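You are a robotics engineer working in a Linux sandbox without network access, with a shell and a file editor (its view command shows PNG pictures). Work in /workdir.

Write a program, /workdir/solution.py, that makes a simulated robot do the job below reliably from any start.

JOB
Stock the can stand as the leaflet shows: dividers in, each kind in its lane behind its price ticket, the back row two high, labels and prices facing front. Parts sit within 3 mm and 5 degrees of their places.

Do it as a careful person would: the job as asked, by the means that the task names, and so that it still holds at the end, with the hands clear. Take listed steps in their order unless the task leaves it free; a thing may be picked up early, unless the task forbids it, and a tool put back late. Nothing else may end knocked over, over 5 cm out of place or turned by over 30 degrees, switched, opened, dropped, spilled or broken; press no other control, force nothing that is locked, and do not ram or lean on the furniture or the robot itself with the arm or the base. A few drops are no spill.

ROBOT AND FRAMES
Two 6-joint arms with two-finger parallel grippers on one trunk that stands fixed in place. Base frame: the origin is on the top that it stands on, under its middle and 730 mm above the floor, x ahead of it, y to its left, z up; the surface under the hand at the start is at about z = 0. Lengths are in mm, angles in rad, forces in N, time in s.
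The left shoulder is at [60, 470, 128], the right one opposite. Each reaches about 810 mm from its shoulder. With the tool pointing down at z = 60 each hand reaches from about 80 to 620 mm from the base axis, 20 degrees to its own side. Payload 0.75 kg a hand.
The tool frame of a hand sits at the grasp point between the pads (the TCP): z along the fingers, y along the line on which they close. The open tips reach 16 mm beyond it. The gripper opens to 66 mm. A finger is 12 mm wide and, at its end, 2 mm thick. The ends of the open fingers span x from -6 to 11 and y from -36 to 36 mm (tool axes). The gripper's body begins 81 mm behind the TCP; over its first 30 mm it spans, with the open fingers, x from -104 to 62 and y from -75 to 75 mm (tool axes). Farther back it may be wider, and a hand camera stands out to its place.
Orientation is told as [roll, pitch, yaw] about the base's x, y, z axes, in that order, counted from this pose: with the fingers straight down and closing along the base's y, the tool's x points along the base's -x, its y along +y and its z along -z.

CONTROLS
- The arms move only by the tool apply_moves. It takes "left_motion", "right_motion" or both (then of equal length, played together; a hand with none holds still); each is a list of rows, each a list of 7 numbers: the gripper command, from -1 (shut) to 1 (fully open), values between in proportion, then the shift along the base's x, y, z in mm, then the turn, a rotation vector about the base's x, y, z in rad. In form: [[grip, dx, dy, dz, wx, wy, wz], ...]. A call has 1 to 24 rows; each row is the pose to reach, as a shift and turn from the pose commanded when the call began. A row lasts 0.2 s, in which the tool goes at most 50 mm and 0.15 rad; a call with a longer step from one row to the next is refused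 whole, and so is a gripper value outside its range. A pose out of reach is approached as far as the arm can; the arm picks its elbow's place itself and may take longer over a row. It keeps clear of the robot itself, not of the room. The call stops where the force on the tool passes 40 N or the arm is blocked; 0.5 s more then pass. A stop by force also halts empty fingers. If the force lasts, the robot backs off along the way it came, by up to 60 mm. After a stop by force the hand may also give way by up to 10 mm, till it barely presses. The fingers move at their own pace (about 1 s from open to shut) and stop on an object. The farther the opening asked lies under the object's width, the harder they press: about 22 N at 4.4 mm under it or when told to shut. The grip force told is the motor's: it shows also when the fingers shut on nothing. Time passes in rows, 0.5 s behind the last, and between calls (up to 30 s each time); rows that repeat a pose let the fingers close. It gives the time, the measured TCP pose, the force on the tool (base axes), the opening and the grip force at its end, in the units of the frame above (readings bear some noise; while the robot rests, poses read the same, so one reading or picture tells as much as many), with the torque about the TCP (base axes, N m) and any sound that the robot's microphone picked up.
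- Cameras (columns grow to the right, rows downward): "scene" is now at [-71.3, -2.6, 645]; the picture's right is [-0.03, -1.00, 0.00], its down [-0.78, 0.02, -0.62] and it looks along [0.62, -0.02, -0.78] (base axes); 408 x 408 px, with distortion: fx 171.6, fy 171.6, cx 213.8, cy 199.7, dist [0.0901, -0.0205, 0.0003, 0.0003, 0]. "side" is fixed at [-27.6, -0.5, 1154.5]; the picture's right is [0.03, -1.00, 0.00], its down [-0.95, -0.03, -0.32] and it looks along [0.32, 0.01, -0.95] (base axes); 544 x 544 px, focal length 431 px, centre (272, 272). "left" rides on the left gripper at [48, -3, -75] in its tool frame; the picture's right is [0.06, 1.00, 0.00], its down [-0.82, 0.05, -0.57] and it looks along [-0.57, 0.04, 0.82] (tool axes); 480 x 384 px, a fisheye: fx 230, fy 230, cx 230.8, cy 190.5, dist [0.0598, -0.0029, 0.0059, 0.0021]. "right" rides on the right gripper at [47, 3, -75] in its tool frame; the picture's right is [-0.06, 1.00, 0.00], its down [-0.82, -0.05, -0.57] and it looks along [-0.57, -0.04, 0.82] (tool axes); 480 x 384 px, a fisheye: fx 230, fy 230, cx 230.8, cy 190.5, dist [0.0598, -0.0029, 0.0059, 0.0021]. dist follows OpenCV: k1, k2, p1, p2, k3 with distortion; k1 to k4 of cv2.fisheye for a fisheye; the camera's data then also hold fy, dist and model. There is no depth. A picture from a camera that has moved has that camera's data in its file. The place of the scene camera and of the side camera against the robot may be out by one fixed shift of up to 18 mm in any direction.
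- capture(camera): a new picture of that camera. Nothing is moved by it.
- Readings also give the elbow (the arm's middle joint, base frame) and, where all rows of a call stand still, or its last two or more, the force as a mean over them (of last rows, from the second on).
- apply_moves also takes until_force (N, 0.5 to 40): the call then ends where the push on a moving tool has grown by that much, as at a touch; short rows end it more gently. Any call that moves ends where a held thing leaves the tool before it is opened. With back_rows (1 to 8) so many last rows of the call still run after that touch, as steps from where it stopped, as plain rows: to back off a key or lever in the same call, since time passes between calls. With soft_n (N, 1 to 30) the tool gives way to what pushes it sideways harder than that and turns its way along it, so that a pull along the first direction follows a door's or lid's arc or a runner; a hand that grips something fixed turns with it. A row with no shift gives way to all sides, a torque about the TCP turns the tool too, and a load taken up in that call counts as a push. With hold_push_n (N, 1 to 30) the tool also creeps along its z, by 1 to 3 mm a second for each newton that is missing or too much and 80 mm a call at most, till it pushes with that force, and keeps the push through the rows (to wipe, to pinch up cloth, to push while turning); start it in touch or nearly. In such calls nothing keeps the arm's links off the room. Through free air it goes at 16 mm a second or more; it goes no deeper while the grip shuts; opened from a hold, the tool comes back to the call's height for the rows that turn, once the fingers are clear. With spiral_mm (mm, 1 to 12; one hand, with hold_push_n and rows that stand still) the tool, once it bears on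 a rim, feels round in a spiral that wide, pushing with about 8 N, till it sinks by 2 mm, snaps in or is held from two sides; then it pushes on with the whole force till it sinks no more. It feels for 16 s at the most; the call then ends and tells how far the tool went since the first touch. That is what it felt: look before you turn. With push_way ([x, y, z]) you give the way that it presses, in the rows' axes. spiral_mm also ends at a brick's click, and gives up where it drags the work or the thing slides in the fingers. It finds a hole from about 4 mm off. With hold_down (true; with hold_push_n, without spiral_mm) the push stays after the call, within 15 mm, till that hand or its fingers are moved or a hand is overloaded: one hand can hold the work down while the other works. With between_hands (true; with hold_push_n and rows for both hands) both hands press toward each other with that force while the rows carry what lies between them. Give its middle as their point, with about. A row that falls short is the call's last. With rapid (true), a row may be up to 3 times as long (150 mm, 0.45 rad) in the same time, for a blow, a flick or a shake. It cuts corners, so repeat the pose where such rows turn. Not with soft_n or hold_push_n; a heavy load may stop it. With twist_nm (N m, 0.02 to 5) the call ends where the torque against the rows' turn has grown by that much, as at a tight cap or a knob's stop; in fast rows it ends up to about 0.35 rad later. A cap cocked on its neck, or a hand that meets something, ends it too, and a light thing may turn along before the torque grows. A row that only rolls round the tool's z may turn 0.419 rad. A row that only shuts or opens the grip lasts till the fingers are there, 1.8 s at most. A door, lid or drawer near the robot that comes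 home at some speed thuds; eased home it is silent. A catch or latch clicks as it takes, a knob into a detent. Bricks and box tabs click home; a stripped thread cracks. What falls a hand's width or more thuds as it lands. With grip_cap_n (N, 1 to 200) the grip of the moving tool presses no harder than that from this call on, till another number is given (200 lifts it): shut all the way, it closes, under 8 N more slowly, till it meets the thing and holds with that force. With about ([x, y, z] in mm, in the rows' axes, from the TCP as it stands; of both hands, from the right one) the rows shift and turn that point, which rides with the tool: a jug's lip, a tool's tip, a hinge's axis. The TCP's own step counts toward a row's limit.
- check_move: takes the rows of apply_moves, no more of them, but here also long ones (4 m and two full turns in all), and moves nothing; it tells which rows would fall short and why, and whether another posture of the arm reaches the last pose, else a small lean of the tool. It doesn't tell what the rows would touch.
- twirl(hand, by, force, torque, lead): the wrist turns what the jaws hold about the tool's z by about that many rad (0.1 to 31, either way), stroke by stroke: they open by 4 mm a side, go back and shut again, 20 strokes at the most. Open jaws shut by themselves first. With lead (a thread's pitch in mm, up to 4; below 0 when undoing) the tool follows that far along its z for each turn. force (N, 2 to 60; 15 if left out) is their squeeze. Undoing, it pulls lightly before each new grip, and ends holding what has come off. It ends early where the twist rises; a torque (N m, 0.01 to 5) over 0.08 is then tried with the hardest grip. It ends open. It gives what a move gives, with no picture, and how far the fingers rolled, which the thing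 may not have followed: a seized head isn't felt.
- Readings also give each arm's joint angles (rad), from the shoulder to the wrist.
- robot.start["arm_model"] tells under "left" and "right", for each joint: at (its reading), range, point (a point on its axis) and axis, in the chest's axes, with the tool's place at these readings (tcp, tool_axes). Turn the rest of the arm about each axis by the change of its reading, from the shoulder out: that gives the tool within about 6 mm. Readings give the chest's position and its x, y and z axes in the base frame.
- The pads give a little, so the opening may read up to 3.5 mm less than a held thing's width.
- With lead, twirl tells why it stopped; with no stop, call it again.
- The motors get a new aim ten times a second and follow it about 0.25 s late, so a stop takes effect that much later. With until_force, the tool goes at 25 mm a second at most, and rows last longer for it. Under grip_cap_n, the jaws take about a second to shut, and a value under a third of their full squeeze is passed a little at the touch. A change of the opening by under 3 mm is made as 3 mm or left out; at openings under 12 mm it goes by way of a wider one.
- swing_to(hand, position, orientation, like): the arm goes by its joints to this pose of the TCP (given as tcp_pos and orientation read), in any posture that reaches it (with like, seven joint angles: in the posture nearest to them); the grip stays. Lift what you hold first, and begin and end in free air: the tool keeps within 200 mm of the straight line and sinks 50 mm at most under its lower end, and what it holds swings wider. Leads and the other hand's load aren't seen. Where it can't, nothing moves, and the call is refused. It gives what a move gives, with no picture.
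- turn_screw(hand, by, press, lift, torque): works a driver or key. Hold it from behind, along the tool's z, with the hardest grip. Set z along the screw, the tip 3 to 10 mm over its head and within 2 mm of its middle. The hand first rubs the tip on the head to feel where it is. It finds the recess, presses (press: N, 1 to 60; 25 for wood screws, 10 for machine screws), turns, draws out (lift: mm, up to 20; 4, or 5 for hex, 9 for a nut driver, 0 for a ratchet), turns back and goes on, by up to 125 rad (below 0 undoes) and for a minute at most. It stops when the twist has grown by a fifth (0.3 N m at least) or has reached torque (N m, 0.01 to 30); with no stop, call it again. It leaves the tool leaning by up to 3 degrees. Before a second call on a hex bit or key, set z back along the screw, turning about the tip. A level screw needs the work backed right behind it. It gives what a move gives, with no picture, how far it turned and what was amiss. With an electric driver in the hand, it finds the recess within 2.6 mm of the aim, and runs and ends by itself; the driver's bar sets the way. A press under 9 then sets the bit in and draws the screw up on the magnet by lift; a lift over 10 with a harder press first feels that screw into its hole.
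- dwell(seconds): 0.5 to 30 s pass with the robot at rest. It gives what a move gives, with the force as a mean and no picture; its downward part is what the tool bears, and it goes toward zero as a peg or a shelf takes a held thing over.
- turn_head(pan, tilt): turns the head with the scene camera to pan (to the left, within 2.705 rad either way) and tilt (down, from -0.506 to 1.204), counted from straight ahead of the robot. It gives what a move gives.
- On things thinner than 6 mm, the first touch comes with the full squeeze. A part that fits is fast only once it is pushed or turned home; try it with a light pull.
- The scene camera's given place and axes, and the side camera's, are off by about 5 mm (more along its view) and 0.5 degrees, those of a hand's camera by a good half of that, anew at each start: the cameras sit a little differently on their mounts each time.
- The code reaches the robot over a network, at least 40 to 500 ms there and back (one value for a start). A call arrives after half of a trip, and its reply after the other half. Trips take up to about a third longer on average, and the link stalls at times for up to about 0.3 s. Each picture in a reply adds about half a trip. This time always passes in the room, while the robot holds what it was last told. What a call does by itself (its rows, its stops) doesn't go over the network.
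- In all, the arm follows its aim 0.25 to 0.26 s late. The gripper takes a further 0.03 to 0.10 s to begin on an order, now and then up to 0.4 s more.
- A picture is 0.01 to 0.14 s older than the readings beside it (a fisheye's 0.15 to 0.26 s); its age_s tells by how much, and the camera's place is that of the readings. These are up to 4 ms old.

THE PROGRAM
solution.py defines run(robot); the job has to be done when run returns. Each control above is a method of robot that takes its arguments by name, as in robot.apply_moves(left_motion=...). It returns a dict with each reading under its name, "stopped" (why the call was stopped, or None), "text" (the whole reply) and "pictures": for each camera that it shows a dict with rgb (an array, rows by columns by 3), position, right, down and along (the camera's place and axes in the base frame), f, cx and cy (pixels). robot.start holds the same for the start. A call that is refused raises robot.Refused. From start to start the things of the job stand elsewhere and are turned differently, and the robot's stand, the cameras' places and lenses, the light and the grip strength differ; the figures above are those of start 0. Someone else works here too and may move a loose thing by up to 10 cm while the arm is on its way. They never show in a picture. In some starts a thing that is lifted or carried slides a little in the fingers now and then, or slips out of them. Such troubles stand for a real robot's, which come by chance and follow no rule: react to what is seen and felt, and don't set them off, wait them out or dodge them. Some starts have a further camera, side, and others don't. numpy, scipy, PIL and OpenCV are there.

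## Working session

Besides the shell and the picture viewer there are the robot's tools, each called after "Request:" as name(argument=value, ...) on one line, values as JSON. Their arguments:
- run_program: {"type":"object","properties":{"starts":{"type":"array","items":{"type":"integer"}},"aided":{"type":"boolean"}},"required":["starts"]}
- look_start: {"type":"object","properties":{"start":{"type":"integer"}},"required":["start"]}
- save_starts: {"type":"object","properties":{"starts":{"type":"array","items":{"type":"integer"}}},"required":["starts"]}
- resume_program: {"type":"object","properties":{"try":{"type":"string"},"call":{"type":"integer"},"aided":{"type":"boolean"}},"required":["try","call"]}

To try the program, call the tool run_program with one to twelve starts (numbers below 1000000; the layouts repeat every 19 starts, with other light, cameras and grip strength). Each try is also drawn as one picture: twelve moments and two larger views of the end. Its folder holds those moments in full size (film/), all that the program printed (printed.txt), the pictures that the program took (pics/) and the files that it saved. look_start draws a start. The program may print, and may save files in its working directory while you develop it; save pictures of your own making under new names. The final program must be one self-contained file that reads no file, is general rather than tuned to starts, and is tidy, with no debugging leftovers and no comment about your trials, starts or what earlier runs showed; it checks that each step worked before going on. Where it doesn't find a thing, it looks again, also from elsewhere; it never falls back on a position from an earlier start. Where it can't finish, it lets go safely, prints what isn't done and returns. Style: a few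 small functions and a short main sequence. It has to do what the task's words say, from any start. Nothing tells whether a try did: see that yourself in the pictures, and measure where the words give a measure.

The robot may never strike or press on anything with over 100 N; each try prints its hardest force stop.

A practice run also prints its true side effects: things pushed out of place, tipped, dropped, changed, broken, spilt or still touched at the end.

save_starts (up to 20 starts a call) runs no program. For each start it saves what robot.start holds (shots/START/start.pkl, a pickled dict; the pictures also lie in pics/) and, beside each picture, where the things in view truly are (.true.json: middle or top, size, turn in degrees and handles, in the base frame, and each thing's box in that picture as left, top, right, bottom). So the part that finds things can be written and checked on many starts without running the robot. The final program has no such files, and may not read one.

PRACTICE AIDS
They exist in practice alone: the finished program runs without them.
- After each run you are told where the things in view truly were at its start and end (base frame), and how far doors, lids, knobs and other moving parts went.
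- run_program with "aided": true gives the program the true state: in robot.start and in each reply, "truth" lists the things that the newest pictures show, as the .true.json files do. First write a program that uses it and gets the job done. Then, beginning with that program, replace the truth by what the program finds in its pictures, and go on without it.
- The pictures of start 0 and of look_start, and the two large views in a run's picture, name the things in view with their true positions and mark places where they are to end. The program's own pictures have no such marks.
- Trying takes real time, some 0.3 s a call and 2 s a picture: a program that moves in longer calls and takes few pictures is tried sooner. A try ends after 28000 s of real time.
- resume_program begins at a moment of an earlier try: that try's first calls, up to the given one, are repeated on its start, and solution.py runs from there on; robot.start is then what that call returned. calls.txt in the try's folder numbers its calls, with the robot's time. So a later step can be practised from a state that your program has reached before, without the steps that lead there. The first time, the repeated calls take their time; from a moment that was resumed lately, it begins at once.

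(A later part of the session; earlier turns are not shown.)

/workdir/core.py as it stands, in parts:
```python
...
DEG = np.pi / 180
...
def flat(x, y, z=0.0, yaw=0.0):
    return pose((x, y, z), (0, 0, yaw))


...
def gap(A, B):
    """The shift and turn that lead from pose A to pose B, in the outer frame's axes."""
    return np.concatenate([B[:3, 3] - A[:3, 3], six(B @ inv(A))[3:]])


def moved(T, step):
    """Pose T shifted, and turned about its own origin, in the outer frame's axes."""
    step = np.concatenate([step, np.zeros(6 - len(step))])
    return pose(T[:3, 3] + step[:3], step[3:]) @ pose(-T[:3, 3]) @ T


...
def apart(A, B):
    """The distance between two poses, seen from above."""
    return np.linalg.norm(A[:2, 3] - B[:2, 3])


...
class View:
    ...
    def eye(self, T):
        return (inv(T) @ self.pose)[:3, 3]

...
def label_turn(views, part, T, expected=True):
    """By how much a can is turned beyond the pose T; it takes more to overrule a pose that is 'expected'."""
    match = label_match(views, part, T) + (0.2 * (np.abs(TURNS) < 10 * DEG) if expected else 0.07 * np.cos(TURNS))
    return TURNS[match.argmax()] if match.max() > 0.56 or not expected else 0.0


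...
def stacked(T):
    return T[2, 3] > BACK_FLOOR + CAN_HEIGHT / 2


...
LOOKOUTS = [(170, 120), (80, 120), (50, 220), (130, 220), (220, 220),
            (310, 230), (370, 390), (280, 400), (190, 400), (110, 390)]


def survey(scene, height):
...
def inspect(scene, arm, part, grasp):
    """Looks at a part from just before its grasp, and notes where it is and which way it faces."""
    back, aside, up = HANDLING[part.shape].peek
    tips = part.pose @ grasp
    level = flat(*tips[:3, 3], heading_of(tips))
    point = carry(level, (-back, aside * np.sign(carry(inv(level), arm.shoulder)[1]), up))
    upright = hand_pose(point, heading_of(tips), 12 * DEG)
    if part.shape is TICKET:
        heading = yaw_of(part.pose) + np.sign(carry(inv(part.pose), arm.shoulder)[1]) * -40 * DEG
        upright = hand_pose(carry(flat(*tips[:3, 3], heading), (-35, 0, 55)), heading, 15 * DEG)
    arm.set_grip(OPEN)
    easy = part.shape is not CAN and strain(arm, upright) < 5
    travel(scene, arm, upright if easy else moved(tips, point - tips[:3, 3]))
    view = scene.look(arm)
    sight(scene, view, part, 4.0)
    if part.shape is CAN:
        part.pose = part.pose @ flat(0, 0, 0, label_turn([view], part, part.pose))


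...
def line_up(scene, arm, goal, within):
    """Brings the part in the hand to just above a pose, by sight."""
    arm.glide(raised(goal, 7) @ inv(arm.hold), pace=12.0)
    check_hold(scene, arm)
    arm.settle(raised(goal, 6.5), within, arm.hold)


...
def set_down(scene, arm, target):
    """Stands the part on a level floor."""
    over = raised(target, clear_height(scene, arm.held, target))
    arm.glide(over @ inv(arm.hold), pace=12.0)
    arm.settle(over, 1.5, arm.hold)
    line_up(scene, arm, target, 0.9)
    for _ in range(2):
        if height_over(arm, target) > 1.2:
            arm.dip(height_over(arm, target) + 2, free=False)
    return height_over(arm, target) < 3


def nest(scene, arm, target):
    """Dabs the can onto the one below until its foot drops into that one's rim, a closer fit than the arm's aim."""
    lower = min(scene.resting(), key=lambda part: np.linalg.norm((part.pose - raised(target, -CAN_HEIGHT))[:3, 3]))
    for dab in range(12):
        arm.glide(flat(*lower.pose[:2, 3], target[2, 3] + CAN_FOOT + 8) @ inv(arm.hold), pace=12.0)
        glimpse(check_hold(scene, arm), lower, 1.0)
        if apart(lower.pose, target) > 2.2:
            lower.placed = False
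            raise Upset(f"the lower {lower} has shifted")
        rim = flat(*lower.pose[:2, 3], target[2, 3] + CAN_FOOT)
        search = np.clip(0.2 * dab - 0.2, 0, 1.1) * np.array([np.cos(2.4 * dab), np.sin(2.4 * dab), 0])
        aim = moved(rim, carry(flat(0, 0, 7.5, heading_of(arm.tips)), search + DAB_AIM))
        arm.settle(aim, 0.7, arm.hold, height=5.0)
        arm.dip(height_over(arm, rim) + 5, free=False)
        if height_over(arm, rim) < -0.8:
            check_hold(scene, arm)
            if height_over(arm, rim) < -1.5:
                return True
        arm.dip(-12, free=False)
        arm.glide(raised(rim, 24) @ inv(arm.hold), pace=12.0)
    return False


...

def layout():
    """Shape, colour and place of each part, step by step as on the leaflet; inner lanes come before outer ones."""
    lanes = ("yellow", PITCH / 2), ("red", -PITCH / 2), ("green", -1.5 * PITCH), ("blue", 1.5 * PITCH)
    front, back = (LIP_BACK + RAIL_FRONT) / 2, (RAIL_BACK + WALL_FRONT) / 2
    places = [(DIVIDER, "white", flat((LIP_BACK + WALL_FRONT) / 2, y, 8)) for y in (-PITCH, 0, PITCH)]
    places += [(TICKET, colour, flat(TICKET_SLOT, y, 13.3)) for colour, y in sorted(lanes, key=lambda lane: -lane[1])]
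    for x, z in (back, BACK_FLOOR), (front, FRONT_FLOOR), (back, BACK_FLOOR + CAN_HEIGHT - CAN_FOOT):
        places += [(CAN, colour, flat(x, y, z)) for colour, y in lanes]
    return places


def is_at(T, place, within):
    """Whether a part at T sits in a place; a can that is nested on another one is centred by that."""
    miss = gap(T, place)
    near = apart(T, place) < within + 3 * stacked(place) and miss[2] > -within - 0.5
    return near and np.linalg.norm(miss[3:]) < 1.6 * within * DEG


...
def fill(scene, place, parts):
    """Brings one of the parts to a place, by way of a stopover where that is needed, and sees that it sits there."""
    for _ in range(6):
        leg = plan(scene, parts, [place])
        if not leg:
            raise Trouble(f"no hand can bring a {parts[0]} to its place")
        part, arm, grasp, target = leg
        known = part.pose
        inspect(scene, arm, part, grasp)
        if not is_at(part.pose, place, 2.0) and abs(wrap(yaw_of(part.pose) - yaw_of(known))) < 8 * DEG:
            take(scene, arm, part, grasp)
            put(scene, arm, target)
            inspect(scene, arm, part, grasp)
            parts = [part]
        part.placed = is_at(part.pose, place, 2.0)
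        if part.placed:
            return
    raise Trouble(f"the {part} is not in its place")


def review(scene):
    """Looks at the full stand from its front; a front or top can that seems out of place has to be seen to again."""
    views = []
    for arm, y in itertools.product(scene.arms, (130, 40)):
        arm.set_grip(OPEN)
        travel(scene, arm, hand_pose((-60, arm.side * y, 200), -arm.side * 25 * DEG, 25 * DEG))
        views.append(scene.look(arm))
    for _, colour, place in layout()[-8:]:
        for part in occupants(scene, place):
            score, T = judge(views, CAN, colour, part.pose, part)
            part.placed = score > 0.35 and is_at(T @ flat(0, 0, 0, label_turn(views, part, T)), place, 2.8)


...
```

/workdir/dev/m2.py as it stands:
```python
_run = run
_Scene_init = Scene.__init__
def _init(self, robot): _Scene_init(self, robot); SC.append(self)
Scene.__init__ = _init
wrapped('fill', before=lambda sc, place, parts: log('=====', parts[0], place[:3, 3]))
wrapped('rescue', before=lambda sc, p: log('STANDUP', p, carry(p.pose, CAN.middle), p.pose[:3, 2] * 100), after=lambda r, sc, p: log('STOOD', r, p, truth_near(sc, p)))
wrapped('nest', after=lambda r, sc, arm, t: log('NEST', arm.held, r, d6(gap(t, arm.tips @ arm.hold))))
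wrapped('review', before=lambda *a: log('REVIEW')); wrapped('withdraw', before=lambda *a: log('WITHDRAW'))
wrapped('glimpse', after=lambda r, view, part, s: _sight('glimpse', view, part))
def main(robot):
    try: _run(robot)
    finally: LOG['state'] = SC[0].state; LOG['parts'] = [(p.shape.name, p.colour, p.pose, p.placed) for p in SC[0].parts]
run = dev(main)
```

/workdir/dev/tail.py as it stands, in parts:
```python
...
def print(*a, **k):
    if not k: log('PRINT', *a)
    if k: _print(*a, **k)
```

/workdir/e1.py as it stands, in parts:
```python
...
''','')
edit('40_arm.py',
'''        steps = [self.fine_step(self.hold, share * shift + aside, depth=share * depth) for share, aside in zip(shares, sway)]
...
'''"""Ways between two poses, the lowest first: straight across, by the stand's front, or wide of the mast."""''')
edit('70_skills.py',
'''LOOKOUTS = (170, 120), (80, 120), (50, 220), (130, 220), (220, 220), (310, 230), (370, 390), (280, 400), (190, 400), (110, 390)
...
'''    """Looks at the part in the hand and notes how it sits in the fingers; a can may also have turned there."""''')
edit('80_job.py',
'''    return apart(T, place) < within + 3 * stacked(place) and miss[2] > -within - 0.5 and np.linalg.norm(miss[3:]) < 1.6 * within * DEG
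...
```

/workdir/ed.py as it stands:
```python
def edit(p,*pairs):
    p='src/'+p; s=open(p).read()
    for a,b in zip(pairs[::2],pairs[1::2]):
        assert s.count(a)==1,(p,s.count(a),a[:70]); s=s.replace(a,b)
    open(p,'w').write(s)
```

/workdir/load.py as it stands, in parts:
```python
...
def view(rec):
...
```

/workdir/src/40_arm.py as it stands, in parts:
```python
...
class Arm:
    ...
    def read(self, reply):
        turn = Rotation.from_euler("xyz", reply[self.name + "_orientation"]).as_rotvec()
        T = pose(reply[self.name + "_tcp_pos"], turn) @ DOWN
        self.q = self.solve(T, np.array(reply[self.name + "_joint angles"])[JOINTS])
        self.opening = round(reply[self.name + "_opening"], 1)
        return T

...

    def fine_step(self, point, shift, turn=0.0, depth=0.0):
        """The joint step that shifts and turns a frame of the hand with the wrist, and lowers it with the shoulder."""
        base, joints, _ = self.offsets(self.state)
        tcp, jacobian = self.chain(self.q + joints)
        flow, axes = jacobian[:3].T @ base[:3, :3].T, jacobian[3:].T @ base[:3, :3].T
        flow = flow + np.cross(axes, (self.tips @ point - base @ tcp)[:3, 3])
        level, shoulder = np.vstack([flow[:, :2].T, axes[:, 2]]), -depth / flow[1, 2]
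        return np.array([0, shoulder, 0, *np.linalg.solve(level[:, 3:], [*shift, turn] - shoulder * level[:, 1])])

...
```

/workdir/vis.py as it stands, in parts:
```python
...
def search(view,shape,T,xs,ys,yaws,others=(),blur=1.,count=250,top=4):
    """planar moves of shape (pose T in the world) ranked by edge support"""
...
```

```bash
cd /workdir && python3 t93.py 029 031 032 | sed 's/np.int64//g; s/np.float64//g; s/((/(/g; s/), (/ /g'
```

```text
columns: at(2) seen(2) true(2) [heading axes]  true xy(2)  seen-true along sight(2)
R back 54 mean [-0.2  -0.08 -0.    0.21 -0.45 -0.08 -0.26 -0.4   0.4   0.18] 
        sd [0.47 0.53 0.65 0.65 0.74 0.66 0.74 0.64 0.39 0.42] seen >1.3,1.6,2: [(6 1 0)]
R front 54 mean [-0.71 -0.37 -0.39 -0.09 -0.88 -0.38 -0.59 -0.57  0.41  0.29] 
        sd [0.75 0.7  1.19 0.79 1.29 0.65 1.26 0.86 0.6  0.44] seen >1.3,1.6,2: [(18 12 8)]
L back 30 mean [-0.05  0.19  0.51  0.07 -0.23  0.2   0.    0.33  0.65 -0.2 ] 
        sd [0.65 0.48 0.86 0.52 0.6  0.53 0.49 0.62 0.6  0.29] seen >1.3,1.6,2: [(7 6 3)]
L front 34 mean [-0.12  0.37  0.73  0.22 -0.12  0.5   0.22  0.42  0.82 -0.28] 
        sd [0.71 0.67 0.93 0.76 0.83 0.71 0.74 0.82 0.59 0.36] seen >1.3,1.6,2: [(15 11 7)]
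tilt>25 65 mean [ 0.02 -0.02  0.53  0.02 -0.08  0.    0.19 -0.03  0.59 -0.05] 
        sd [0.56 0.69 0.88 0.68 0.67 0.83 0.68 0.81 0.71 0.46] seen >1.3,1.6,2: [(21 14 8)]
tilt<25 107 mean [-0.52 -0.04 -0.15  0.14 -0.72  0.01 -0.46 -0.2   0.52  0.1 ] 
        sd [0.7  0.66 1.03 0.73 1.1  0.66 1.04 0.91 0.48 0.45] seen >1.3,1.6,2: [(25 16 10)]
[(1.5 2.2) 2.3 nan) 1.3 2.2) 1.6 2.2) 2.7 2.0) 2.4 1.1) 2.2 1.1) 2.2 nan) 1.8 2.2) 2.1 0.1) 4.2 4.1) 2.7 3.2) 2.5 3.2) 3.2 4.0) 3.6 4.0) 2.8 3.2) 2.4 nan) 2.2 nan) 2.2 1.0) 2.5 2.2) 2.1 0.0) 2.2 1.0))]
```

```bash
cd /workdir && for r in runs/01[6-9]_* runs/02[6-9]_* runs/03[0-2]_*; do grep -H "PRINT" $r/dev.txt 2>/dev/null | grep -E "divider|ticket" | grep -v "Not done" | head -3; done | sed 's/runs.//; s/.dev.txt//' | cut -c1-130; echo; cat runs/026*/dev.txt runs/027*/dev.txt runs/029*/dev.txt runs/03[12]*/dev.txt | grep PLAN | awk '{print $5}' | sort | uniq -c; cat slips.py | head -30
```

```text
016_start10:[164 287s] PRINT no yellow ticket was found
016_start10:[190 317s] PRINT no yellow ticket was found
016_start10:[216 361s] PRINT no yellow ticket was found
016_start4:[242 476s] PRINT the yellow ticket is not where it was
016_start4:[317 621s] PRINT no red ticket was found
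016_start4:[369 720s] PRINT the red ticket is not where it was
016_start7:[281 520s] PRINT the blue ticket does not go into its place
016_start7:[281 520s] PRINT the blue ticket does not go into its place
018_start14:[140 245s] PRINT the white divider does not go into its place
018_start14:[270 499s] PRINT no white divider was found
018_start14:[304 538s] PRINT no white divider was found
018_start3:[158 320s] PRINT the white divider has left the left hand
018_start5:[162 315s] PRINT the white divider is not where it was
018_start5:[199 401s] PRINT the white divider is not where it was
018_start5:[236 486s] PRINT the white divider is not where it was
026_start0:[126 292s] PRINT the white divider is not in the left hand
026_start5:[163 384s] PRINT the white divider is not in the right hand
027_start12:[116 272s] PRINT no hand can bring a white divider to its place
027_start13:[273 608s] PRINT no green ticket was found
027_start17:[142 293s] PRINT no white divider was found
027_start18:[146 318s] PRINT no hand can bring a white divider to its place
029_start41:[130 271s] PRINT the white divider is not in the left hand
031_start51:[167 371s] PRINT the white divider is not in the left hand
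031_start51:[211 441s] PRINT no white divider is within reach
031_start51:[254 541s] PRINT no white divider is within reach
032_start58:[71 140s] PRINT the white divider is not in the left hand

    774 can
    171 divider
     13 green
    159 ticket
     14 yellow
from load import *
import re
for run in sorted(glob.glob('runs/01[6-9]_*')+glob.glob('runs/02[3-9]_*')+glob.glob('runs/0[3-9]*')):
    try: lines=open(run+'/dev.txt').read().split('\n')
    except: continue
    takes=0; ev=[]
    for i,l in enumerate(lines):
        if l.endswith('TAKE'): takes+=1; t0=i
        if 'PLAN' in l: what=' '.join(l.split()[3:6]); 
        if 'left the tool' in l:
            put=any(x.endswith('PUT') for x in lines[t0:i]); nxt=next((x for x in lines[i:] if 'glide' in x),'')
            ev.append('%s#%d %s %s r%s'%(l[1:].split()[0],takes,what,'carry' if put else 'lift',re.search(r'row (\d+)',l)[1]))
    if ev or takes>12: print(run[5:],takes,ev)
```

```bash
cd /workdir && python3 - <<'E'
import re,glob,numpy as np
np.set_printoptions(precision=2,suppress=True)
D={'divider':[], 'ticket':[], 'top':[]}
for run in sorted(sum([glob.glob('runs/%s_*'%r) for r in ('029','031','032')],[])):
    lines=open(run+'/dev.txt').read().split('\n'); cur=None
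    for i,l in enumerate(lines):
        m=re.search(r'PLAN (\w+) (\w+) (\w+) head (\S+) tilt (\S+) from \[([^\]]*)\] to \[([^\]]*)\]',l)
        if m: cur=m
        if l.endswith('LET_GO') and cur:
            nx=next((x for x in lines[i:i+8] if 'sight' in x),None); to=np.array(cur[7].split(),float)
            k=cur[2] if cur[2]!='can' else 'top' if to[2]>100 else None
            if not nx or not k: continue
            p=np.array(re.search(r'pose \[([^\]]*)',nx)[1].split(),float)
            D[k].append([np.hypot(*(p[:2]-to[:2])),p[2]-to[2],np.linalg.norm(p[3:])])
for k,v in D.items(): print(k,len(v),'\n',np.percentile(v,[0,50,90,97,100],axis=0).T)
E
```

```text
divider 91 
 [[ 0.    0.3   0.51  0.73  0.85]
 [-1.4   0.5   1.1   2.06  2.3 ]
 [ 0.    0.24  0.51  0.71  0.73]]
ticket 85 
 [[ 0.    0.3   0.73  0.79  0.85]
 [-2.8  -0.6   1.3   1.65  1.8 ]
 [ 0.1   0.62  1.41  1.88  2.95]]
top 63 
 [[ 0.1   1.36  3.21  4.04  4.74]
 [-0.6   0.4   1.1   1.23  1.5 ]
 [ 0.1   0.55  0.92  1.05  1.46]]
```

```bash
cd /workdir && cat > e2.py <<'E'
from ed import edit
edit('80_job.py',
'''def layout():
''','''STRICT, LENIENT = (1.6, 2.5, 3.2), (2.8, 3.3, 4.5)


def layout():
''',
'''def is_at(T, place, within):
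    """Whether a part at T sits in a place; a can that is nested on another one is centred by that."""
    miss = gap(T, place)
    near = apart(T, place) < within + 3 * stacked(place) and miss[2] > -within - 0.5
    return near and np.linalg.norm(miss[3:]) < 1.6 * within * DEG
''','''def is_at(T, place, limits=STRICT):
    """Whether a part at T is within limits (mm aside, mm up, degrees) of a place; its nesting centres a top can."""
    miss = gap(place, T)
    return np.less((apart(T, place) - 3.2 * stacked(place), miss[2], np.linalg.norm(miss[3:]) / DEG), limits).all()
''',
'not is_at(part.pose, place, 2.0) and','not is_at(part.pose, place) and',
'part.placed = is_at(part.pose, place, 2.0)','part.placed = is_at(part.pose, place)',
'place, 2.8)','place, LENIENT)')
edit('70_skills.py',
'''        part.pose = part.pose @ flat(0, 0, 0, label_turn([view], part, part.pose))
''','''        eye = view.eye(part.pose)[:2]
        part.pose = part.pose @ flat(*eye * SEEMS_FARTHER / np.linalg.norm(eye), 0, label_turn([view], part, part.pose))
''',
'''            (310, 230), (370, 390), (280, 400), (190, 400), (110, 390)]
''','''            (310, 230), (370, 390), (280, 400), (190, 400), (110, 390)]
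SEEMS_FARTHER = 0.5  # mm by which the fit overrates the distance of a can that is seen from its side
''',
'''    line_up(scene, arm, target, 0.9)
''','''    line_up(scene, arm, moved(target, -arm.swing(target, 6.5)), 0.9)
''',
'apart(lower.pose, target) > 2.2','apart(lower.pose, target) > 2.3')
edit('40_arm.py',
'''    def fine_step(self''','''    def swing(self, T, depth):
        """How far a dip takes a point at T sideways: it circles the shoulder, and the arm gives outward a little."""
        x, y, z = T[:3, 3] - self.shoulder
        out = np.hypot(x, y)
        return np.array([x, y]) / out * (depth * z / out + 0.9)

    def fine_step(self''')
E
python3 e2.py && ./build.sh dev/m2.py && awk 'length>120 {print FILENAME": "FNR": "length}' src/*.py | grep -v 36_inks; python3 -c "
from core import *
P=flat(131,34,53)
print(is_at(moved(P,(1,1,0)),P),is_at(moved(P,(1.5,1,0)),P),is_at(moved(P,(0,0,3)),P),is_at(moved(P,(0,0,-3)),P),is_at(moved(P,(0,0,0,0,0,.06)),P),is_at(moved(P,(0,0,0,0,0,.06)),P,LENIENT))"
```

```text
True False False True False True
```

Request:
run_program(starts=[72,73,74,75,76,77,79,80], aided=true)

```text
start 72: the program ran to its end; ended at 1962 s after 900 calls; force stops 0; side effects: none; picture: runs/034_start72/film.png
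truly, at the start (base frame, mm): divider middle [308.0, 251.0, 52.0], turned -77.0 degrees; divider middle [315.0, 224.0, 52.0], turned -77.0 degrees; divider middle [321.0, 196.0, 52.0], turned -77.0 degrees; blue price ticket middle [390.0, -248.0, 27.0], turned -86.0 degrees; yellow price ticket middle [311.0, -254.0, 27.0], turned -86.0 degrees; red price ticket middle [430.0, -245.0, 27.0], turned -86.0 degrees; green price ticket middle [351.0, -251.0, 27.0], turned -86.0 degrees; herring can middle [249.0, 423.0, 48.0], turned -49.0 degrees; pineapple can middle [244.0, -446.0, 48.0], turned -50.0 degrees; tomato paste can middle [342.0, 351.0, 48.0], turned -81.0 degrees; baked beans can middle [327.0, -437.0, 48.0], turned -107.0 degrees; herring can middle [424.0, 361.0, 48.0], turned -132.0 degrees; pineapple can middle [400.0, -345.0, 48.0], turned -97.0 degrees; tomato paste can middle [331.0, 433.0, 48.0], turned -93.0 degrees; baked beans can middle [409.0, -428.0, 48.0], turned -134.0 degrees; herring can middle [414.0, 443.0, 48.0], turned -133.0 degrees
truly, at the end (base frame, mm): divider middle [388.0, -30.0, 53.0], turned -90.0 degrees; divider middle [388.0, 38.0, 53.0], turned -90.0 degrees; divider middle [388.0, -98.0, 53.0], turned -90.0 degrees; blue price ticket middle [306.0, 73.0, 34.0], turned -90.0 degrees; yellow price ticket middle [306.0, 3.0, 34.0], turned -90.0 degrees; red price ticket middle [306.0, -65.0, 34.0], turned -90.0 degrees; green price ticket middle [307.0, -133.0, 34.0], turned -90.0 degrees; herring can middle [347.0, 72.0, 62.0], turned -91.0 degrees; pineapple can middle [427.0, 4.0, 97.0], turned -90.0 degrees; tomato paste can middle [348.0, -63.0, 62.0], turned -90.0 degrees; baked beans can middle [427.0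, -132.0, 181.0], turned -90.0 degrees; herring can middle [427.0, 73.0, 97.0], turned -90.0 degrees; pineapple can middle [348.0, 3.0, 62.0], turned -89.0 degrees; tomato paste can middle [428.0, -64.0, 181.0], turned -90.0 degrees; baked beans can middle [427.0, -131.0, 97.0], turned -91.0 degrees; herring can middle [427.0, 72.0, 181.0], turned -90.0 degrees

start 73: the program ran to its end; ended at 2175 s after 1113 calls; force stops 0; side effects: none; picture: runs/034_start73/film.png
truly, at the start (base frame, mm): divider middle [322.0, 181.0, 52.0], turned -83.0 degrees; divider middle [325.0, 153.0, 52.0], turned -83.0 degrees; divider middle [329.0, 126.0, 52.0], turned -83.0 degrees; blue price ticket middle [306.0, -321.0, 27.0], turned -114.0 degrees; yellow price ticket middle [233.0, -288.0, 27.0], turned -114.0 degrees; red price ticket middle [343.0, -338.0, 27.0], turned -114.0 degrees; green price ticket middle [270.0, -305.0, 27.0], turned -114.0 degrees; herring can middle [259.0, 375.0, 48.0], turned -57.0 degrees; pineapple can middle [264.0, -535.0, 48.0], turned -49.0 degrees; tomato paste can middle [341.0, 291.0, 48.0], turned -89.0 degrees; baked beans can middle [346.0, -525.0, 48.0], turned -106.0 degrees; herring can middle [424.0, 290.0, 48.0], turned -140.0 degrees; pineapple can middle [418.0, -432.0, 48.0], turned -95.0 degrees; tomato paste can middle [342.0, 374.0, 48.0], turned -101.0 degrees; baked beans can middle [429.0, -514.0, 48.0], turned -133.0 degrees; herring can middle [425.0, 372.0, 48.0], turned -140.0 degrees
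truly, at the end (base frame, mm): divider middle [388.0, -80.0, 53.0], turned -90.0 degrees; divider middle [388.0, -148.0, 53.0], turned -90.0 degrees; divider middle [388.0, -12.0, 53.0], turned -90.0 degrees; blue price ticket middle [306.0, 21.0, 34.0], turned -90.0 degrees; yellow price ticket middle [305.0, -47.0, 34.0], turned -90.0 degrees; red price ticket middle [306.0, -115.0, 34.0], turned -90.0 degrees; green price ticket middle [307.0, -182.0, 34.0], turned -90.0 degrees; herring can middle [347.0, 23.0, 62.0], turned -90.0 degrees; pineapple can middle [349.0, -46.0, 62.0], turned -90.0 degrees; tomato paste can middle [347.0, -115.0, 62.0], turned -93.0 degrees; baked beans can middle [347.0, -182.0, 62.0], turned -91.0 degrees; herring can middle [427.0, 23.0, 97.0], turned -89.0 degrees; pineapple can middle [428.0, -46.0, 97.0], turned -89.0 degrees; tomato paste can middle [428.0, -115.0, 181.0], turned -90.0 degrees; baked beans can middle [427.0, -183.0, 97.0], turned -91.0 degrees; herring can middle [427.0, 22.0, 181.0], turned -90.0 degrees

start 74: the program ran to its end; ended at 1359 s after 648 calls; force stops 0; side effects: none; picture: runs/034_start74/film.png
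truly, at the start (base frame, mm): divider middle [400.0, 226.0, 52.0], turned -100.0 degrees; divider middle [395.0, 198.0, 52.0], turned -100.0 degrees; divider middle [390.0, 170.0, 52.0], turned -100.0 degrees; blue price ticket middle [254.0, -232.0, 27.0], turned -55.0 degrees; yellow price ticket middle [189.0, -278.0, 27.0], turned -55.0 degrees; red price ticket middle [287.0, -209.0, 27.0], turned -55.0 degrees; green price ticket middle [222.0, -255.0, 27.0], turned -55.0 degrees; herring can middle [296.0, 443.0, 48.0], turned -68.0 degrees; pineapple can middle [308.0, -479.0, 48.0], turned -58.0 degrees; tomato paste can middle [361.0, 345.0, 48.0], turned -100.0 degrees; baked beans can middle [391.0, -481.0, 48.0], turned -115.0 degrees; herring can middle [442.0, 328.0, 48.0], turned -151.0 degrees; pineapple can middle [476.0, -400.0, 48.0], turned -104.0 degrees; tomato paste can middle [377.0, 426.0, 48.0], turned -112.0 degrees; baked beans can middle [474.0, -483.0, 48.0], turned -141.0 degrees; herring can middle [459.0, 409.0, 48.0], turned -151.0 degrees
truly, at the end (base frame, mm): divider middle [388.0, -98.0, 53.0], turned -90.0 degrees; divider middle [388.0, -30.0, 53.0], turned -90.0 degrees; divider middle [388.0, 38.0, 53.0], turned -90.0 degrees; blue price ticket middle [305.0, 71.0, 34.0], turned -90.0 degrees; yellow price ticket middle [306.0, 5.0, 34.0], turned -90.0 degrees; red price ticket middle [307.0, -65.0, 34.0], turned -90.0 degrees; green price ticket middle [306.0, -133.0, 34.0], turned -90.0 degrees; herring can middle [427.0, 72.0, 181.0], turned -90.0 degrees; pineapple can middle [426.0, 5.0, 97.0], turned -89.0 degrees; tomato paste can middle [347.0, -64.0, 62.0], turned -90.0 degrees; baked beans can middle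 [348.0, -133.0, 62.0], turned -91.0 degrees; herring can middle [426.0, 73.0, 97.0], turned -89.0 degrees; pineapple can middle [347.0, 4.0, 62.0], turned -89.0 degrees; tomato paste can middle [427.0, -63.0, 181.0], turned -89.0 degrees; baked beans can middle [426.0, -132.0, 97.0], turned -90.0 degrees; herring can middle [347.0, 74.0, 62.0], turned -91.0 degrees

start 75: the program ran to its end; ended at 1839 s after 986 calls; force stops 0; side effects: none; picture: runs/034_start75/film.png
truly, at the start (base frame, mm): divider middle [393.0, 224.0, 52.0], turned -107.0 degrees; divider middle [385.0, 197.0, 52.0], turned -107.0 degrees; divider middle [377.0, 171.0, 52.0], turned -107.0 degrees; blue price ticket middle [325.0, -261.0, 27.0], turned -96.0 degrees; yellow price ticket middle [245.0, -252.0, 27.0], turned -96.0 degrees; red price ticket middle [364.0, -265.0, 27.0], turned -96.0 degrees; green price ticket middle [285.0, -257.0, 27.0], turned -96.0 degrees; herring can middle [207.0, 436.0, 48.0], turned -66.0 degrees; pineapple can middle [236.0, -466.0, 48.0], turned -59.0 degrees; tomato paste can middle [275.0, 340.0, 48.0], turned -98.0 degrees; baked beans can middle [319.0, -470.0, 48.0], turned -116.0 degrees; herring can middle [357.0, 325.0, 48.0], turned -149.0 degrees; pineapple can middle [406.0, -390.0, 48.0], turned -106.0 degrees; tomato paste can middle [289.0, 422.0, 48.0], turned -110.0 degrees; baked beans can middle [402.0, -473.0, 48.0], turned -143.0 degrees; herring can middle [371.0, 407.0, 48.0], turned -150.0 degrees
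truly, at the end (base frame, mm): divider middle [388.0, 38.0, 53.0], turned -90.0 degrees; divider middle [388.0, -98.0, 53.0], turned -90.0 degrees; divider middle [388.0, -30.0, 53.0], turned -90.0 degrees; blue price ticket middle [306.0, 73.0, 34.0], turned -90.0 degrees; yellow price ticket middle [306.0, 3.0, 34.0], turned -90.0 degrees; red price ticket middle [306.0, -65.0, 34.0], turned -90.0 degrees; green price ticket middle [306.0, -132.0, 34.0], turned -90.0 degrees; herring can middle [428.0, 72.0, 181.0], turned -90.0 degrees; pineapple can middle [426.0, 4.0, 97.0], turned -90.0 degrees; tomato paste can middle [347.0, -64.0, 62.0], turned -90.0 degrees; baked beans can middle [427.0, -132.0, 181.0], turned -88.0 degrees; herring can middle [427.0, 73.0, 97.0], turned -90.0 degrees; pineapple can middle [348.0, 5.0, 62.0], turned -89.0 degrees; tomato paste can middle [427.0, -62.0, 181.0], turned -89.0 degrees; baked beans can middle [347.0, -132.0, 62.0], turned -91.0 degrees; herring can middle [347.0, 73.0, 62.0], turned -91.0 degrees

start 76: the program ran to its end; ended at 1358 s after 701 calls; force stops 0; side effects: none; picture: runs/034_start76/film.png
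truly, at the start (base frame, mm): divider middle [401.0, 224.0, 52.0], turned -102.0 degrees; divider middle [396.0, 197.0, 52.0], turned -102.0 degrees; divider middle [390.0, 169.0, 52.0], turned -102.0 degrees; blue price ticket middle [357.0, -237.0, 27.0], turned -107.0 degrees; yellow price ticket middle [280.0, -214.0, 27.0], turned -107.0 degrees; red price ticket middle [395.0, -248.0, 27.0], turned -107.0 degrees; green price ticket middle [318.0, -225.0, 27.0], turned -107.0 degrees; herring can middle [222.0, 390.0, 48.0], turned -57.0 degrees; pineapple can middle [353.0, -453.0, 48.0], turned -62.0 degrees; tomato paste can middle [304.0, 306.0, 48.0], turned -89.0 degrees; baked beans can middle [435.0, -462.0, 48.0], turned -120.0 degrees; herring can middle [387.0, 305.0, 48.0], turned -140.0 degrees; pineapple can middle [527.0, -389.0, 48.0], turned -109.0 degrees; tomato paste can middle [305.0, 389.0, 48.0], turned -101.0 degrees; baked beans can middle [518.0, -471.0, 48.0], turned -146.0 degrees; herring can middle [388.0, 388.0, 48.0], turned -140.0 degrees
truly, at the end (base frame, mm): divider middle [388.0, -30.0, 53.0], turned -90.0 degrees; divider middle [388.0, 38.0, 53.0], turned -90.0 degrees; divider middle [388.0, -98.0, 53.0], turned -90.0 degrees; blue price ticket middle [306.0, 72.0, 34.0], turned -90.0 degrees; yellow price ticket middle [306.0, 3.0, 34.0], turned -91.0 degrees; red price ticket middle [306.0, -64.0, 34.0], turned -90.0 degrees; green price ticket middle [307.0, -132.0, 34.0], turned -90.0 degrees; herring can middle [428.0, 71.0, 181.0], turned -89.0 degrees; pineapple can middle [427.0, 3.0, 97.0], turned -89.0 degrees; tomato paste can middle [347.0, -65.0, 62.0], turned -90.0 degrees; baked beans can middle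 [347.0, -132.0, 62.0], turned -90.0 degrees; herring can middle [428.0, 71.0, 97.0], turned -90.0 degrees; pineapple can middle [347.0, 4.0, 62.0], turned -89.0 degrees; tomato paste can middle [427.0, -64.0, 181.0], turned -91.0 degrees; baked beans can middle [427.0, -132.0, 97.0], turned -90.0 degrees; herring can middle [347.0, 72.0, 62.0], turned -90.0 degrees

start 77: the program ran to its end; ended at 1596 s after 731 calls; force stops 0; side effects: none; picture: runs/034_start77/film.png
truly, at the start (base frame, mm): divider middle [371.0, 228.0, 52.0], turned -79.0 degrees; divider middle [377.0, 201.0, 52.0], turned -79.0 degrees; divider middle [382.0, 173.0, 52.0], turned -79.0 degrees; blue price ticket middle [284.0, -231.0, 27.0], turned -102.0 degrees; yellow price ticket middle [206.0, -214.0, 27.0], turned -102.0 degrees; red price ticket middle [323.0, -239.0, 27.0], turned -102.0 degrees; green price ticket middle [245.0, -223.0, 27.0], turned -102.0 degrees; herring can middle [249.0, 425.0, 48.0], turned -63.0 degrees; pineapple can middle [241.0, -489.0, 48.0], turned -50.0 degrees; tomato paste can middle [322.0, 333.0, 48.0], turned -95.0 degrees; baked beans can middle [323.0, -480.0, 48.0], turned -107.0 degrees; herring can middle [405.0, 324.0, 48.0], turned -145.0 degrees; pineapple can middle [396.0, -388.0, 48.0], turned -96.0 degrees; tomato paste can middle [331.0, 415.0, 48.0], turned -106.0 degrees; baked beans can middle [406.0, -470.0, 48.0], turned -133.0 degrees; herring can middle [414.0, 406.0, 48.0], turned -146.0 degrees
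truly, at the end (base frame, mm): divider middle [388.0, -98.0, 53.0], turned -90.0 degrees; divider middle [388.0, -30.0, 53.0], turned -90.0 degrees; divider middle [388.0, 38.0, 53.0], turned -90.0 degrees; blue price ticket middle [306.0, 71.0, 34.0], turned -90.0 degrees; yellow price ticket middle [306.0, 3.0, 34.0], turned -90.0 degrees; red price ticket middle [307.0, -63.0, 34.0], turned -90.0 degrees; green price ticket middle [307.0, -132.0, 34.0], turned -90.0 degrees; herring can middle [346.0, 72.0, 62.0], turned -90.0 degrees; pineapple can middle [427.0, 3.0, 97.0], turned -90.0 degrees; tomato paste can middle [347.0, -64.0, 62.0], turned -91.0 degrees; baked beans can middle [348.0, -131.0, 62.0], turned -90.0 degrees; herring can middle [427.0, 72.0, 97.0], turned -92.0 degrees; pineapple can middle [348.0, 5.0, 62.0], turned -90.0 degrees; tomato paste can middle [427.0, -63.0, 181.0], turned -90.0 degrees; baked beans can middle [428.0, -133.0, 97.0], turned -90.0 degrees; herring can middle [427.0, 72.0, 181.0], turned -91.0 degrees

start 79: the program ran to its end; ended at 2893 s after 1191 calls; force stops 0; side effects: none; picture: runs/034_start79/film.png
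truly, at the start (base frame, mm): divider middle [305.0, 256.0, 52.0], turned -93.0 degrees; divider middle [304.0, 228.0, 52.0], turned -93.0 degrees; divider middle [302.0, 200.0, 52.0], turned -93.0 degrees; blue price ticket middle [284.0, -237.0, 27.0], turned -100.0 degrees; yellow price ticket middle [205.0, -223.0, 27.0], turned -100.0 degrees; red price ticket middle [323.0, -244.0, 27.0], turned -100.0 degrees; green price ticket middle [244.0, -230.0, 27.0], turned -100.0 degrees; herring can middle [233.0, 440.0, 48.0], turned -65.0 degrees; pineapple can middle [213.0, -428.0, 48.0], turned -60.0 degrees; tomato paste can middle [304.0, 346.0, 48.0], turned -97.0 degrees; baked beans can middle [296.0, -434.0, 48.0], turned -117.0 degrees; herring can middle [386.0, 334.0, 48.0], turned -147.0 degrees; pineapple can middle [384.0, -357.0, 48.0], turned -107.0 degrees; tomato paste can middle [316.0, 428.0, 48.0], turned -108.0 degrees; baked beans can middle [379.0, -440.0, 48.0], turned -144.0 degrees; herring can middle [398.0, 416.0, 48.0], turned -148.0 degrees
truly, at the end (base frame, mm): divider middle [338.0, -98.0, 53.0], turned -90.0 degrees; divider middle [338.0, -30.0, 53.0], turned -90.0 degrees; divider middle [338.0, 38.0, 53.0], turned -90.0 degrees; blue price ticket middle [255.0, 71.0, 34.0], turned -90.0 degrees; yellow price ticket middle [257.0, 3.0, 34.0], turned -90.0 degrees; red price ticket middle [255.0, -64.0, 34.0], turned -90.0 degrees; green price ticket middle [255.0, -132.0, 34.0], turned -90.0 degrees; herring can middle [233.0, 440.0, 48.0], turned -65.0 degrees; pineapple can middle [213.0, -428.0, 48.0], turned -60.0 degrees; tomato paste can middle [377.0, -64.0, 97.0], turned -91.0 degrees; baked beans can middle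 [296.0, -434.0, 48.0], turned -117.0 degrees; herring can middle [378.0, 72.0, 97.0], turned -89.0 degrees; pineapple can middle [376.0, 4.0, 97.0], turned -90.0 degrees; tomato paste can middle [316.0, 428.0, 48.0], turned -108.0 degrees; baked beans can middle [379.0, -440.0, 48.0], turned -144.0 degrees; herring can middle [297.0, 72.0, 62.0], turned -90.0 degrees

start 80: the program ran to its end; ended at 2328 s after 1239 calls; force stops 0; side effects: none; picture: runs/034_start80/film.png
truly, at the start (base frame, mm): divider middle [396.0, 178.0, 52.0], turned -95.0 degrees; divider middle [393.0, 151.0, 52.0], turned -95.0 degrees; divider middle [391.0, 123.0, 52.0], turned -95.0 degrees; blue price ticket middle [284.0, -292.0, 27.0], turned -93.0 degrees; yellow price ticket middle [204.0, -288.0, 27.0], turned -93.0 degrees; red price ticket middle [324.0, -294.0, 27.0], turned -93.0 degrees; green price ticket middle [244.0, -290.0, 27.0], turned -93.0 degrees; herring can middle [243.0, 390.0, 48.0], turned -73.0 degrees; pineapple can middle [421.0, -495.0, 48.0], turned -59.0 degrees; tomato paste can middle [299.0, 287.0, 48.0], turned -105.0 degrees; baked beans can middle [504.0, -500.0, 48.0], turned -117.0 degrees; herring can middle [378.0, 263.0, 48.0], turned -156.0 degrees; pineapple can middle [592.0, -422.0, 48.0], turned -106.0 degrees; tomato paste can middle [322.0, 367.0, 48.0], turned -117.0 degrees; baked beans can middle [587.0, -504.0, 48.0], turned -143.0 degrees; herring can middle [402.0, 343.0, 48.0], turned -156.0 degrees
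truly, at the end (base frame, mm): divider middle [388.0, -80.0, 53.0], turned -90.0 degrees; divider middle [388.0, -148.0, 53.0], turned -90.0 degrees; divider middle [388.0, -12.0, 53.0], turned -90.0 degrees; blue price ticket middle [306.0, 21.0, 34.0], turned -90.0 degrees; yellow price ticket middle [307.0, -47.0, 34.0], turned -90.0 degrees; red price ticket middle [307.0, -114.0, 34.0], turned -90.0 degrees; green price ticket middle [307.0, -182.0, 34.0], turned -90.0 degrees; herring can middle [427.0, 22.0, 181.0], turned -89.0 degrees; pineapple can middle [347.0, -46.0, 62.0], turned -89.0 degrees; tomato paste can middle [347.0, -114.0, 62.0], turned -90.0 degrees; baked beans can middle [427.0, -181.0, 97.0], turned -90.0 degrees; herring can middle [427.0, 22.0, 97.0], turned -90.0 degrees; pineapple can middle [426.0, -46.0, 97.0], turned -89.0 degrees; tomato paste can middle [427.0, -113.0, 181.0], turned -90.0 degrees; baked beans can middle [427.0, -181.0, 181.0], turned -90.0 degrees; herring can middle [348.0, 23.0, 62.0], turned -90.0 degrees
```

```bash
cd /workdir; ./sm 034 120; for d in runs/034_*; do echo -n "$d plans: "; grep -E "=====|PLAN" $d/dev.txt | awk '/=====/{if(n>1)printf "%s x%d; ",c,n; n=0; split($0,a,"[][]"); split(a[4],b," "); c=$4" "$5"@"int(b[1])","int(b[3]); next}{n++} END{if(n>1)printf "%s x%d",c,n; print ""}'; done
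```

```text
## runs/034_start72 [900 1962s] real 2264 s, cpu 426
  [61] PRINT not all parts were found <>
  [518] PRINT the green can is not where it was <green can@51,17>
  [563] PRINT the green can is not where it was <green can@51,17>
  [608] PRINT the green can is not where it was <green can@51,17>
  [653] PRINT the green can is not where it was <green can@51,17>
## runs/034_start73 [1113 2175s] real 2237 s, cpu 334
  [494] TEXT ['stopped in row 4 (right hand): the held thing left the tool; the commanded pose is now the measured one'] <yellow can@51,17>
  [494] PRINT the yellow can is not in the right hand <yellow can@51,17>
  [664] TEXT ['stopped in row 6 (right hand): the held thing left the tool; the commanded pose is now the measured one'] <yellow can@51,17>
  [664] PRINT the yellow can is not in the right hand <yellow can@51,17>
  [855] TEXT ['stopped in row 5 (right hand): the held thing left the tool; the commanded pose is now the measured one'] <green can@51,17>
  [855] PRINT the green can is not in the right hand <green can@51,17>
## runs/034_start74 [648 1359s] real 1529 s, cpu 158
## runs/034_start75 [986 1839s] real 2042 s, cpu 282
  [411] TEXT ['stopped in row 9 (right hand): the held thing left the tool; the commanded pose is now the measured one'] <green can@131,52>
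  [411] PRINT the green can is not in the right hand <green can@131,52>
  [547] TEXT ['stopped in row 8 (right hand): the held thing left the tool; the commanded pose is now the measured one'] <green can@131,52>
  [547] PRINT the green can is not in the right hand <green can@131,52>
## runs/034_start76 [701 1358s] real 1608 s, cpu 201
  [572] PRINT the red can is not where it was <red can@131,136>
## runs/034_start77 [731 1596s] real 1827 s, cpu 263
  [72] TEXT ['stopped in row 6 (left hand): the held thing left the tool; the commanded pose is now the measured one'] <white divider@91,8>
  [72] PRINT the white divider is not in the left hand <white divider@91,8>
  [548] TEXT ['stopped in row 4 (right hand): the held thing left the tool; the commanded pose is now the measured one'] <yellow can@131,136>
  [548] PRINT the yellow can is not in the right hand <yellow can@131,136>
## runs/034_start79 [1191 2892s] real 3263 s, cpu 946
  [61] PRINT not all parts were found <>
  [104] PRINT not all parts were found <>
  [147] PRINT not all parts were found <>
  [478] TEXT ['stopped in row 6 (right hand): the held thing left the tool; the commanded pose is now the measured one'] <green can@131,52>
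  [478] PRINT the green can is not in the right hand <green can@131,52>
  [523] PRINT not all parts were found <green can@131,52>
  [566] PRINT not all parts were found <green can@131,52>
  [632] PRINT the green can is not where it was <green can@131,52>
  [680] PRINT the green can is not where it was <green can@131,52>
  [926] PRINT no green can is within reach <blue can@51,17>
  [968] PRINT not all parts were found <blue can@51,17>
  [1011] PRINT not all parts were found <blue can@51,17>
  [1056] PRINT the green can is not where it was <green can@51,17>
  [1101] PRINT the green can is not where it was <green can@51,17>
  [1146] PRINT the green can is not where it was <green can@51,17>
  [1189] PRINT no green can is within reach <green can@51,17>
  [1191] PRINT Not done: the green can at [  51. -102.   17.] mm in the stand <green can@51,17>
  [1191] PRINT Not done: the yellow can at [131.  34. 137.] mm in the stand <green can@51,17>
  [1191] PRINT Not done: the red can at [131. -34. 137.] mm in the stand <green can@51,17>
  [1191] PRINT Not done: the green can at [ 131. -102.  137.] mm in the stand <green can@51,17>
  [1191] PRINT Not done: the blue can at [131. 102. 137.] mm in the stand <green can@51,17>
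## runs/034_start80 [1239 2328s] real 2439 s, cpu 256
  [621] TEXT ['stopped in row 8 (left hand): the held thing left the tool; the commanded pose is now the measured one'] <red can@131,136>
  [621] PRINT the red can is not in the left hand <red can@131,136>
  [689] PRINT the red can is not where it was <red can@131,136>
  [826] NEST red can False [ 0.1  0.1 28.8 -0.3 -0.3 -0. ] <red can@131,136>
  [867] PRINT the lower red can has shifted <red can@131,136>
  [1091] NEST green can False [-0.7  0.4 29.9  0.  -0.3 -0.3] <green can@131,136>
  [1175] NEST green can False [-0.6 -0.3 27.9  0.  -0.   0. ] <green can@131,136>
runs/034_start72 plans: white divider@91,8 x2; blue ticket@10,13 x2; red can@131,136 x2; blue can@131,136 x2
runs/034_start73 plans: white divider@91,8 x2; white divider@91,8 x2; red can@131,52 x2; green can@131,52 x2; yellow can@51,17 x6; red can@51,17 x2; red can@131,136 x2; blue can@131,136 x2
runs/034_start74 plans: white divider@91,8 x2; red can@131,52 x2; blue can@51,17 x2; red can@131,136 x2; blue can@131,136 x2
runs/034_start75 plans: white divider@91,8 x2; red can@131,52 x2; green can@131,52 x3; green can@131,52 x2; red can@131,136 x2; green can@131,136 x2; blue can@131,136 x2
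runs/034_start76 plans: white divider@91,8 x2; red can@131,52 x2; red can@131,136 x2; 
runs/034_start77 plans: white divider@91,8 x2; yellow can@51,17 x2; red can@131,136 x2; 
runs/034_start79 plans: white divider@91,8 x2; green can@131,52 x6; 
runs/034_start80 plans: white divider@91,8 x2; white divider@91,8 x2; red can@131,52 x2; yellow can@51,17 x2; red can@131,136 x2; red can@131,52 x2; blue can@131,136 x2
```

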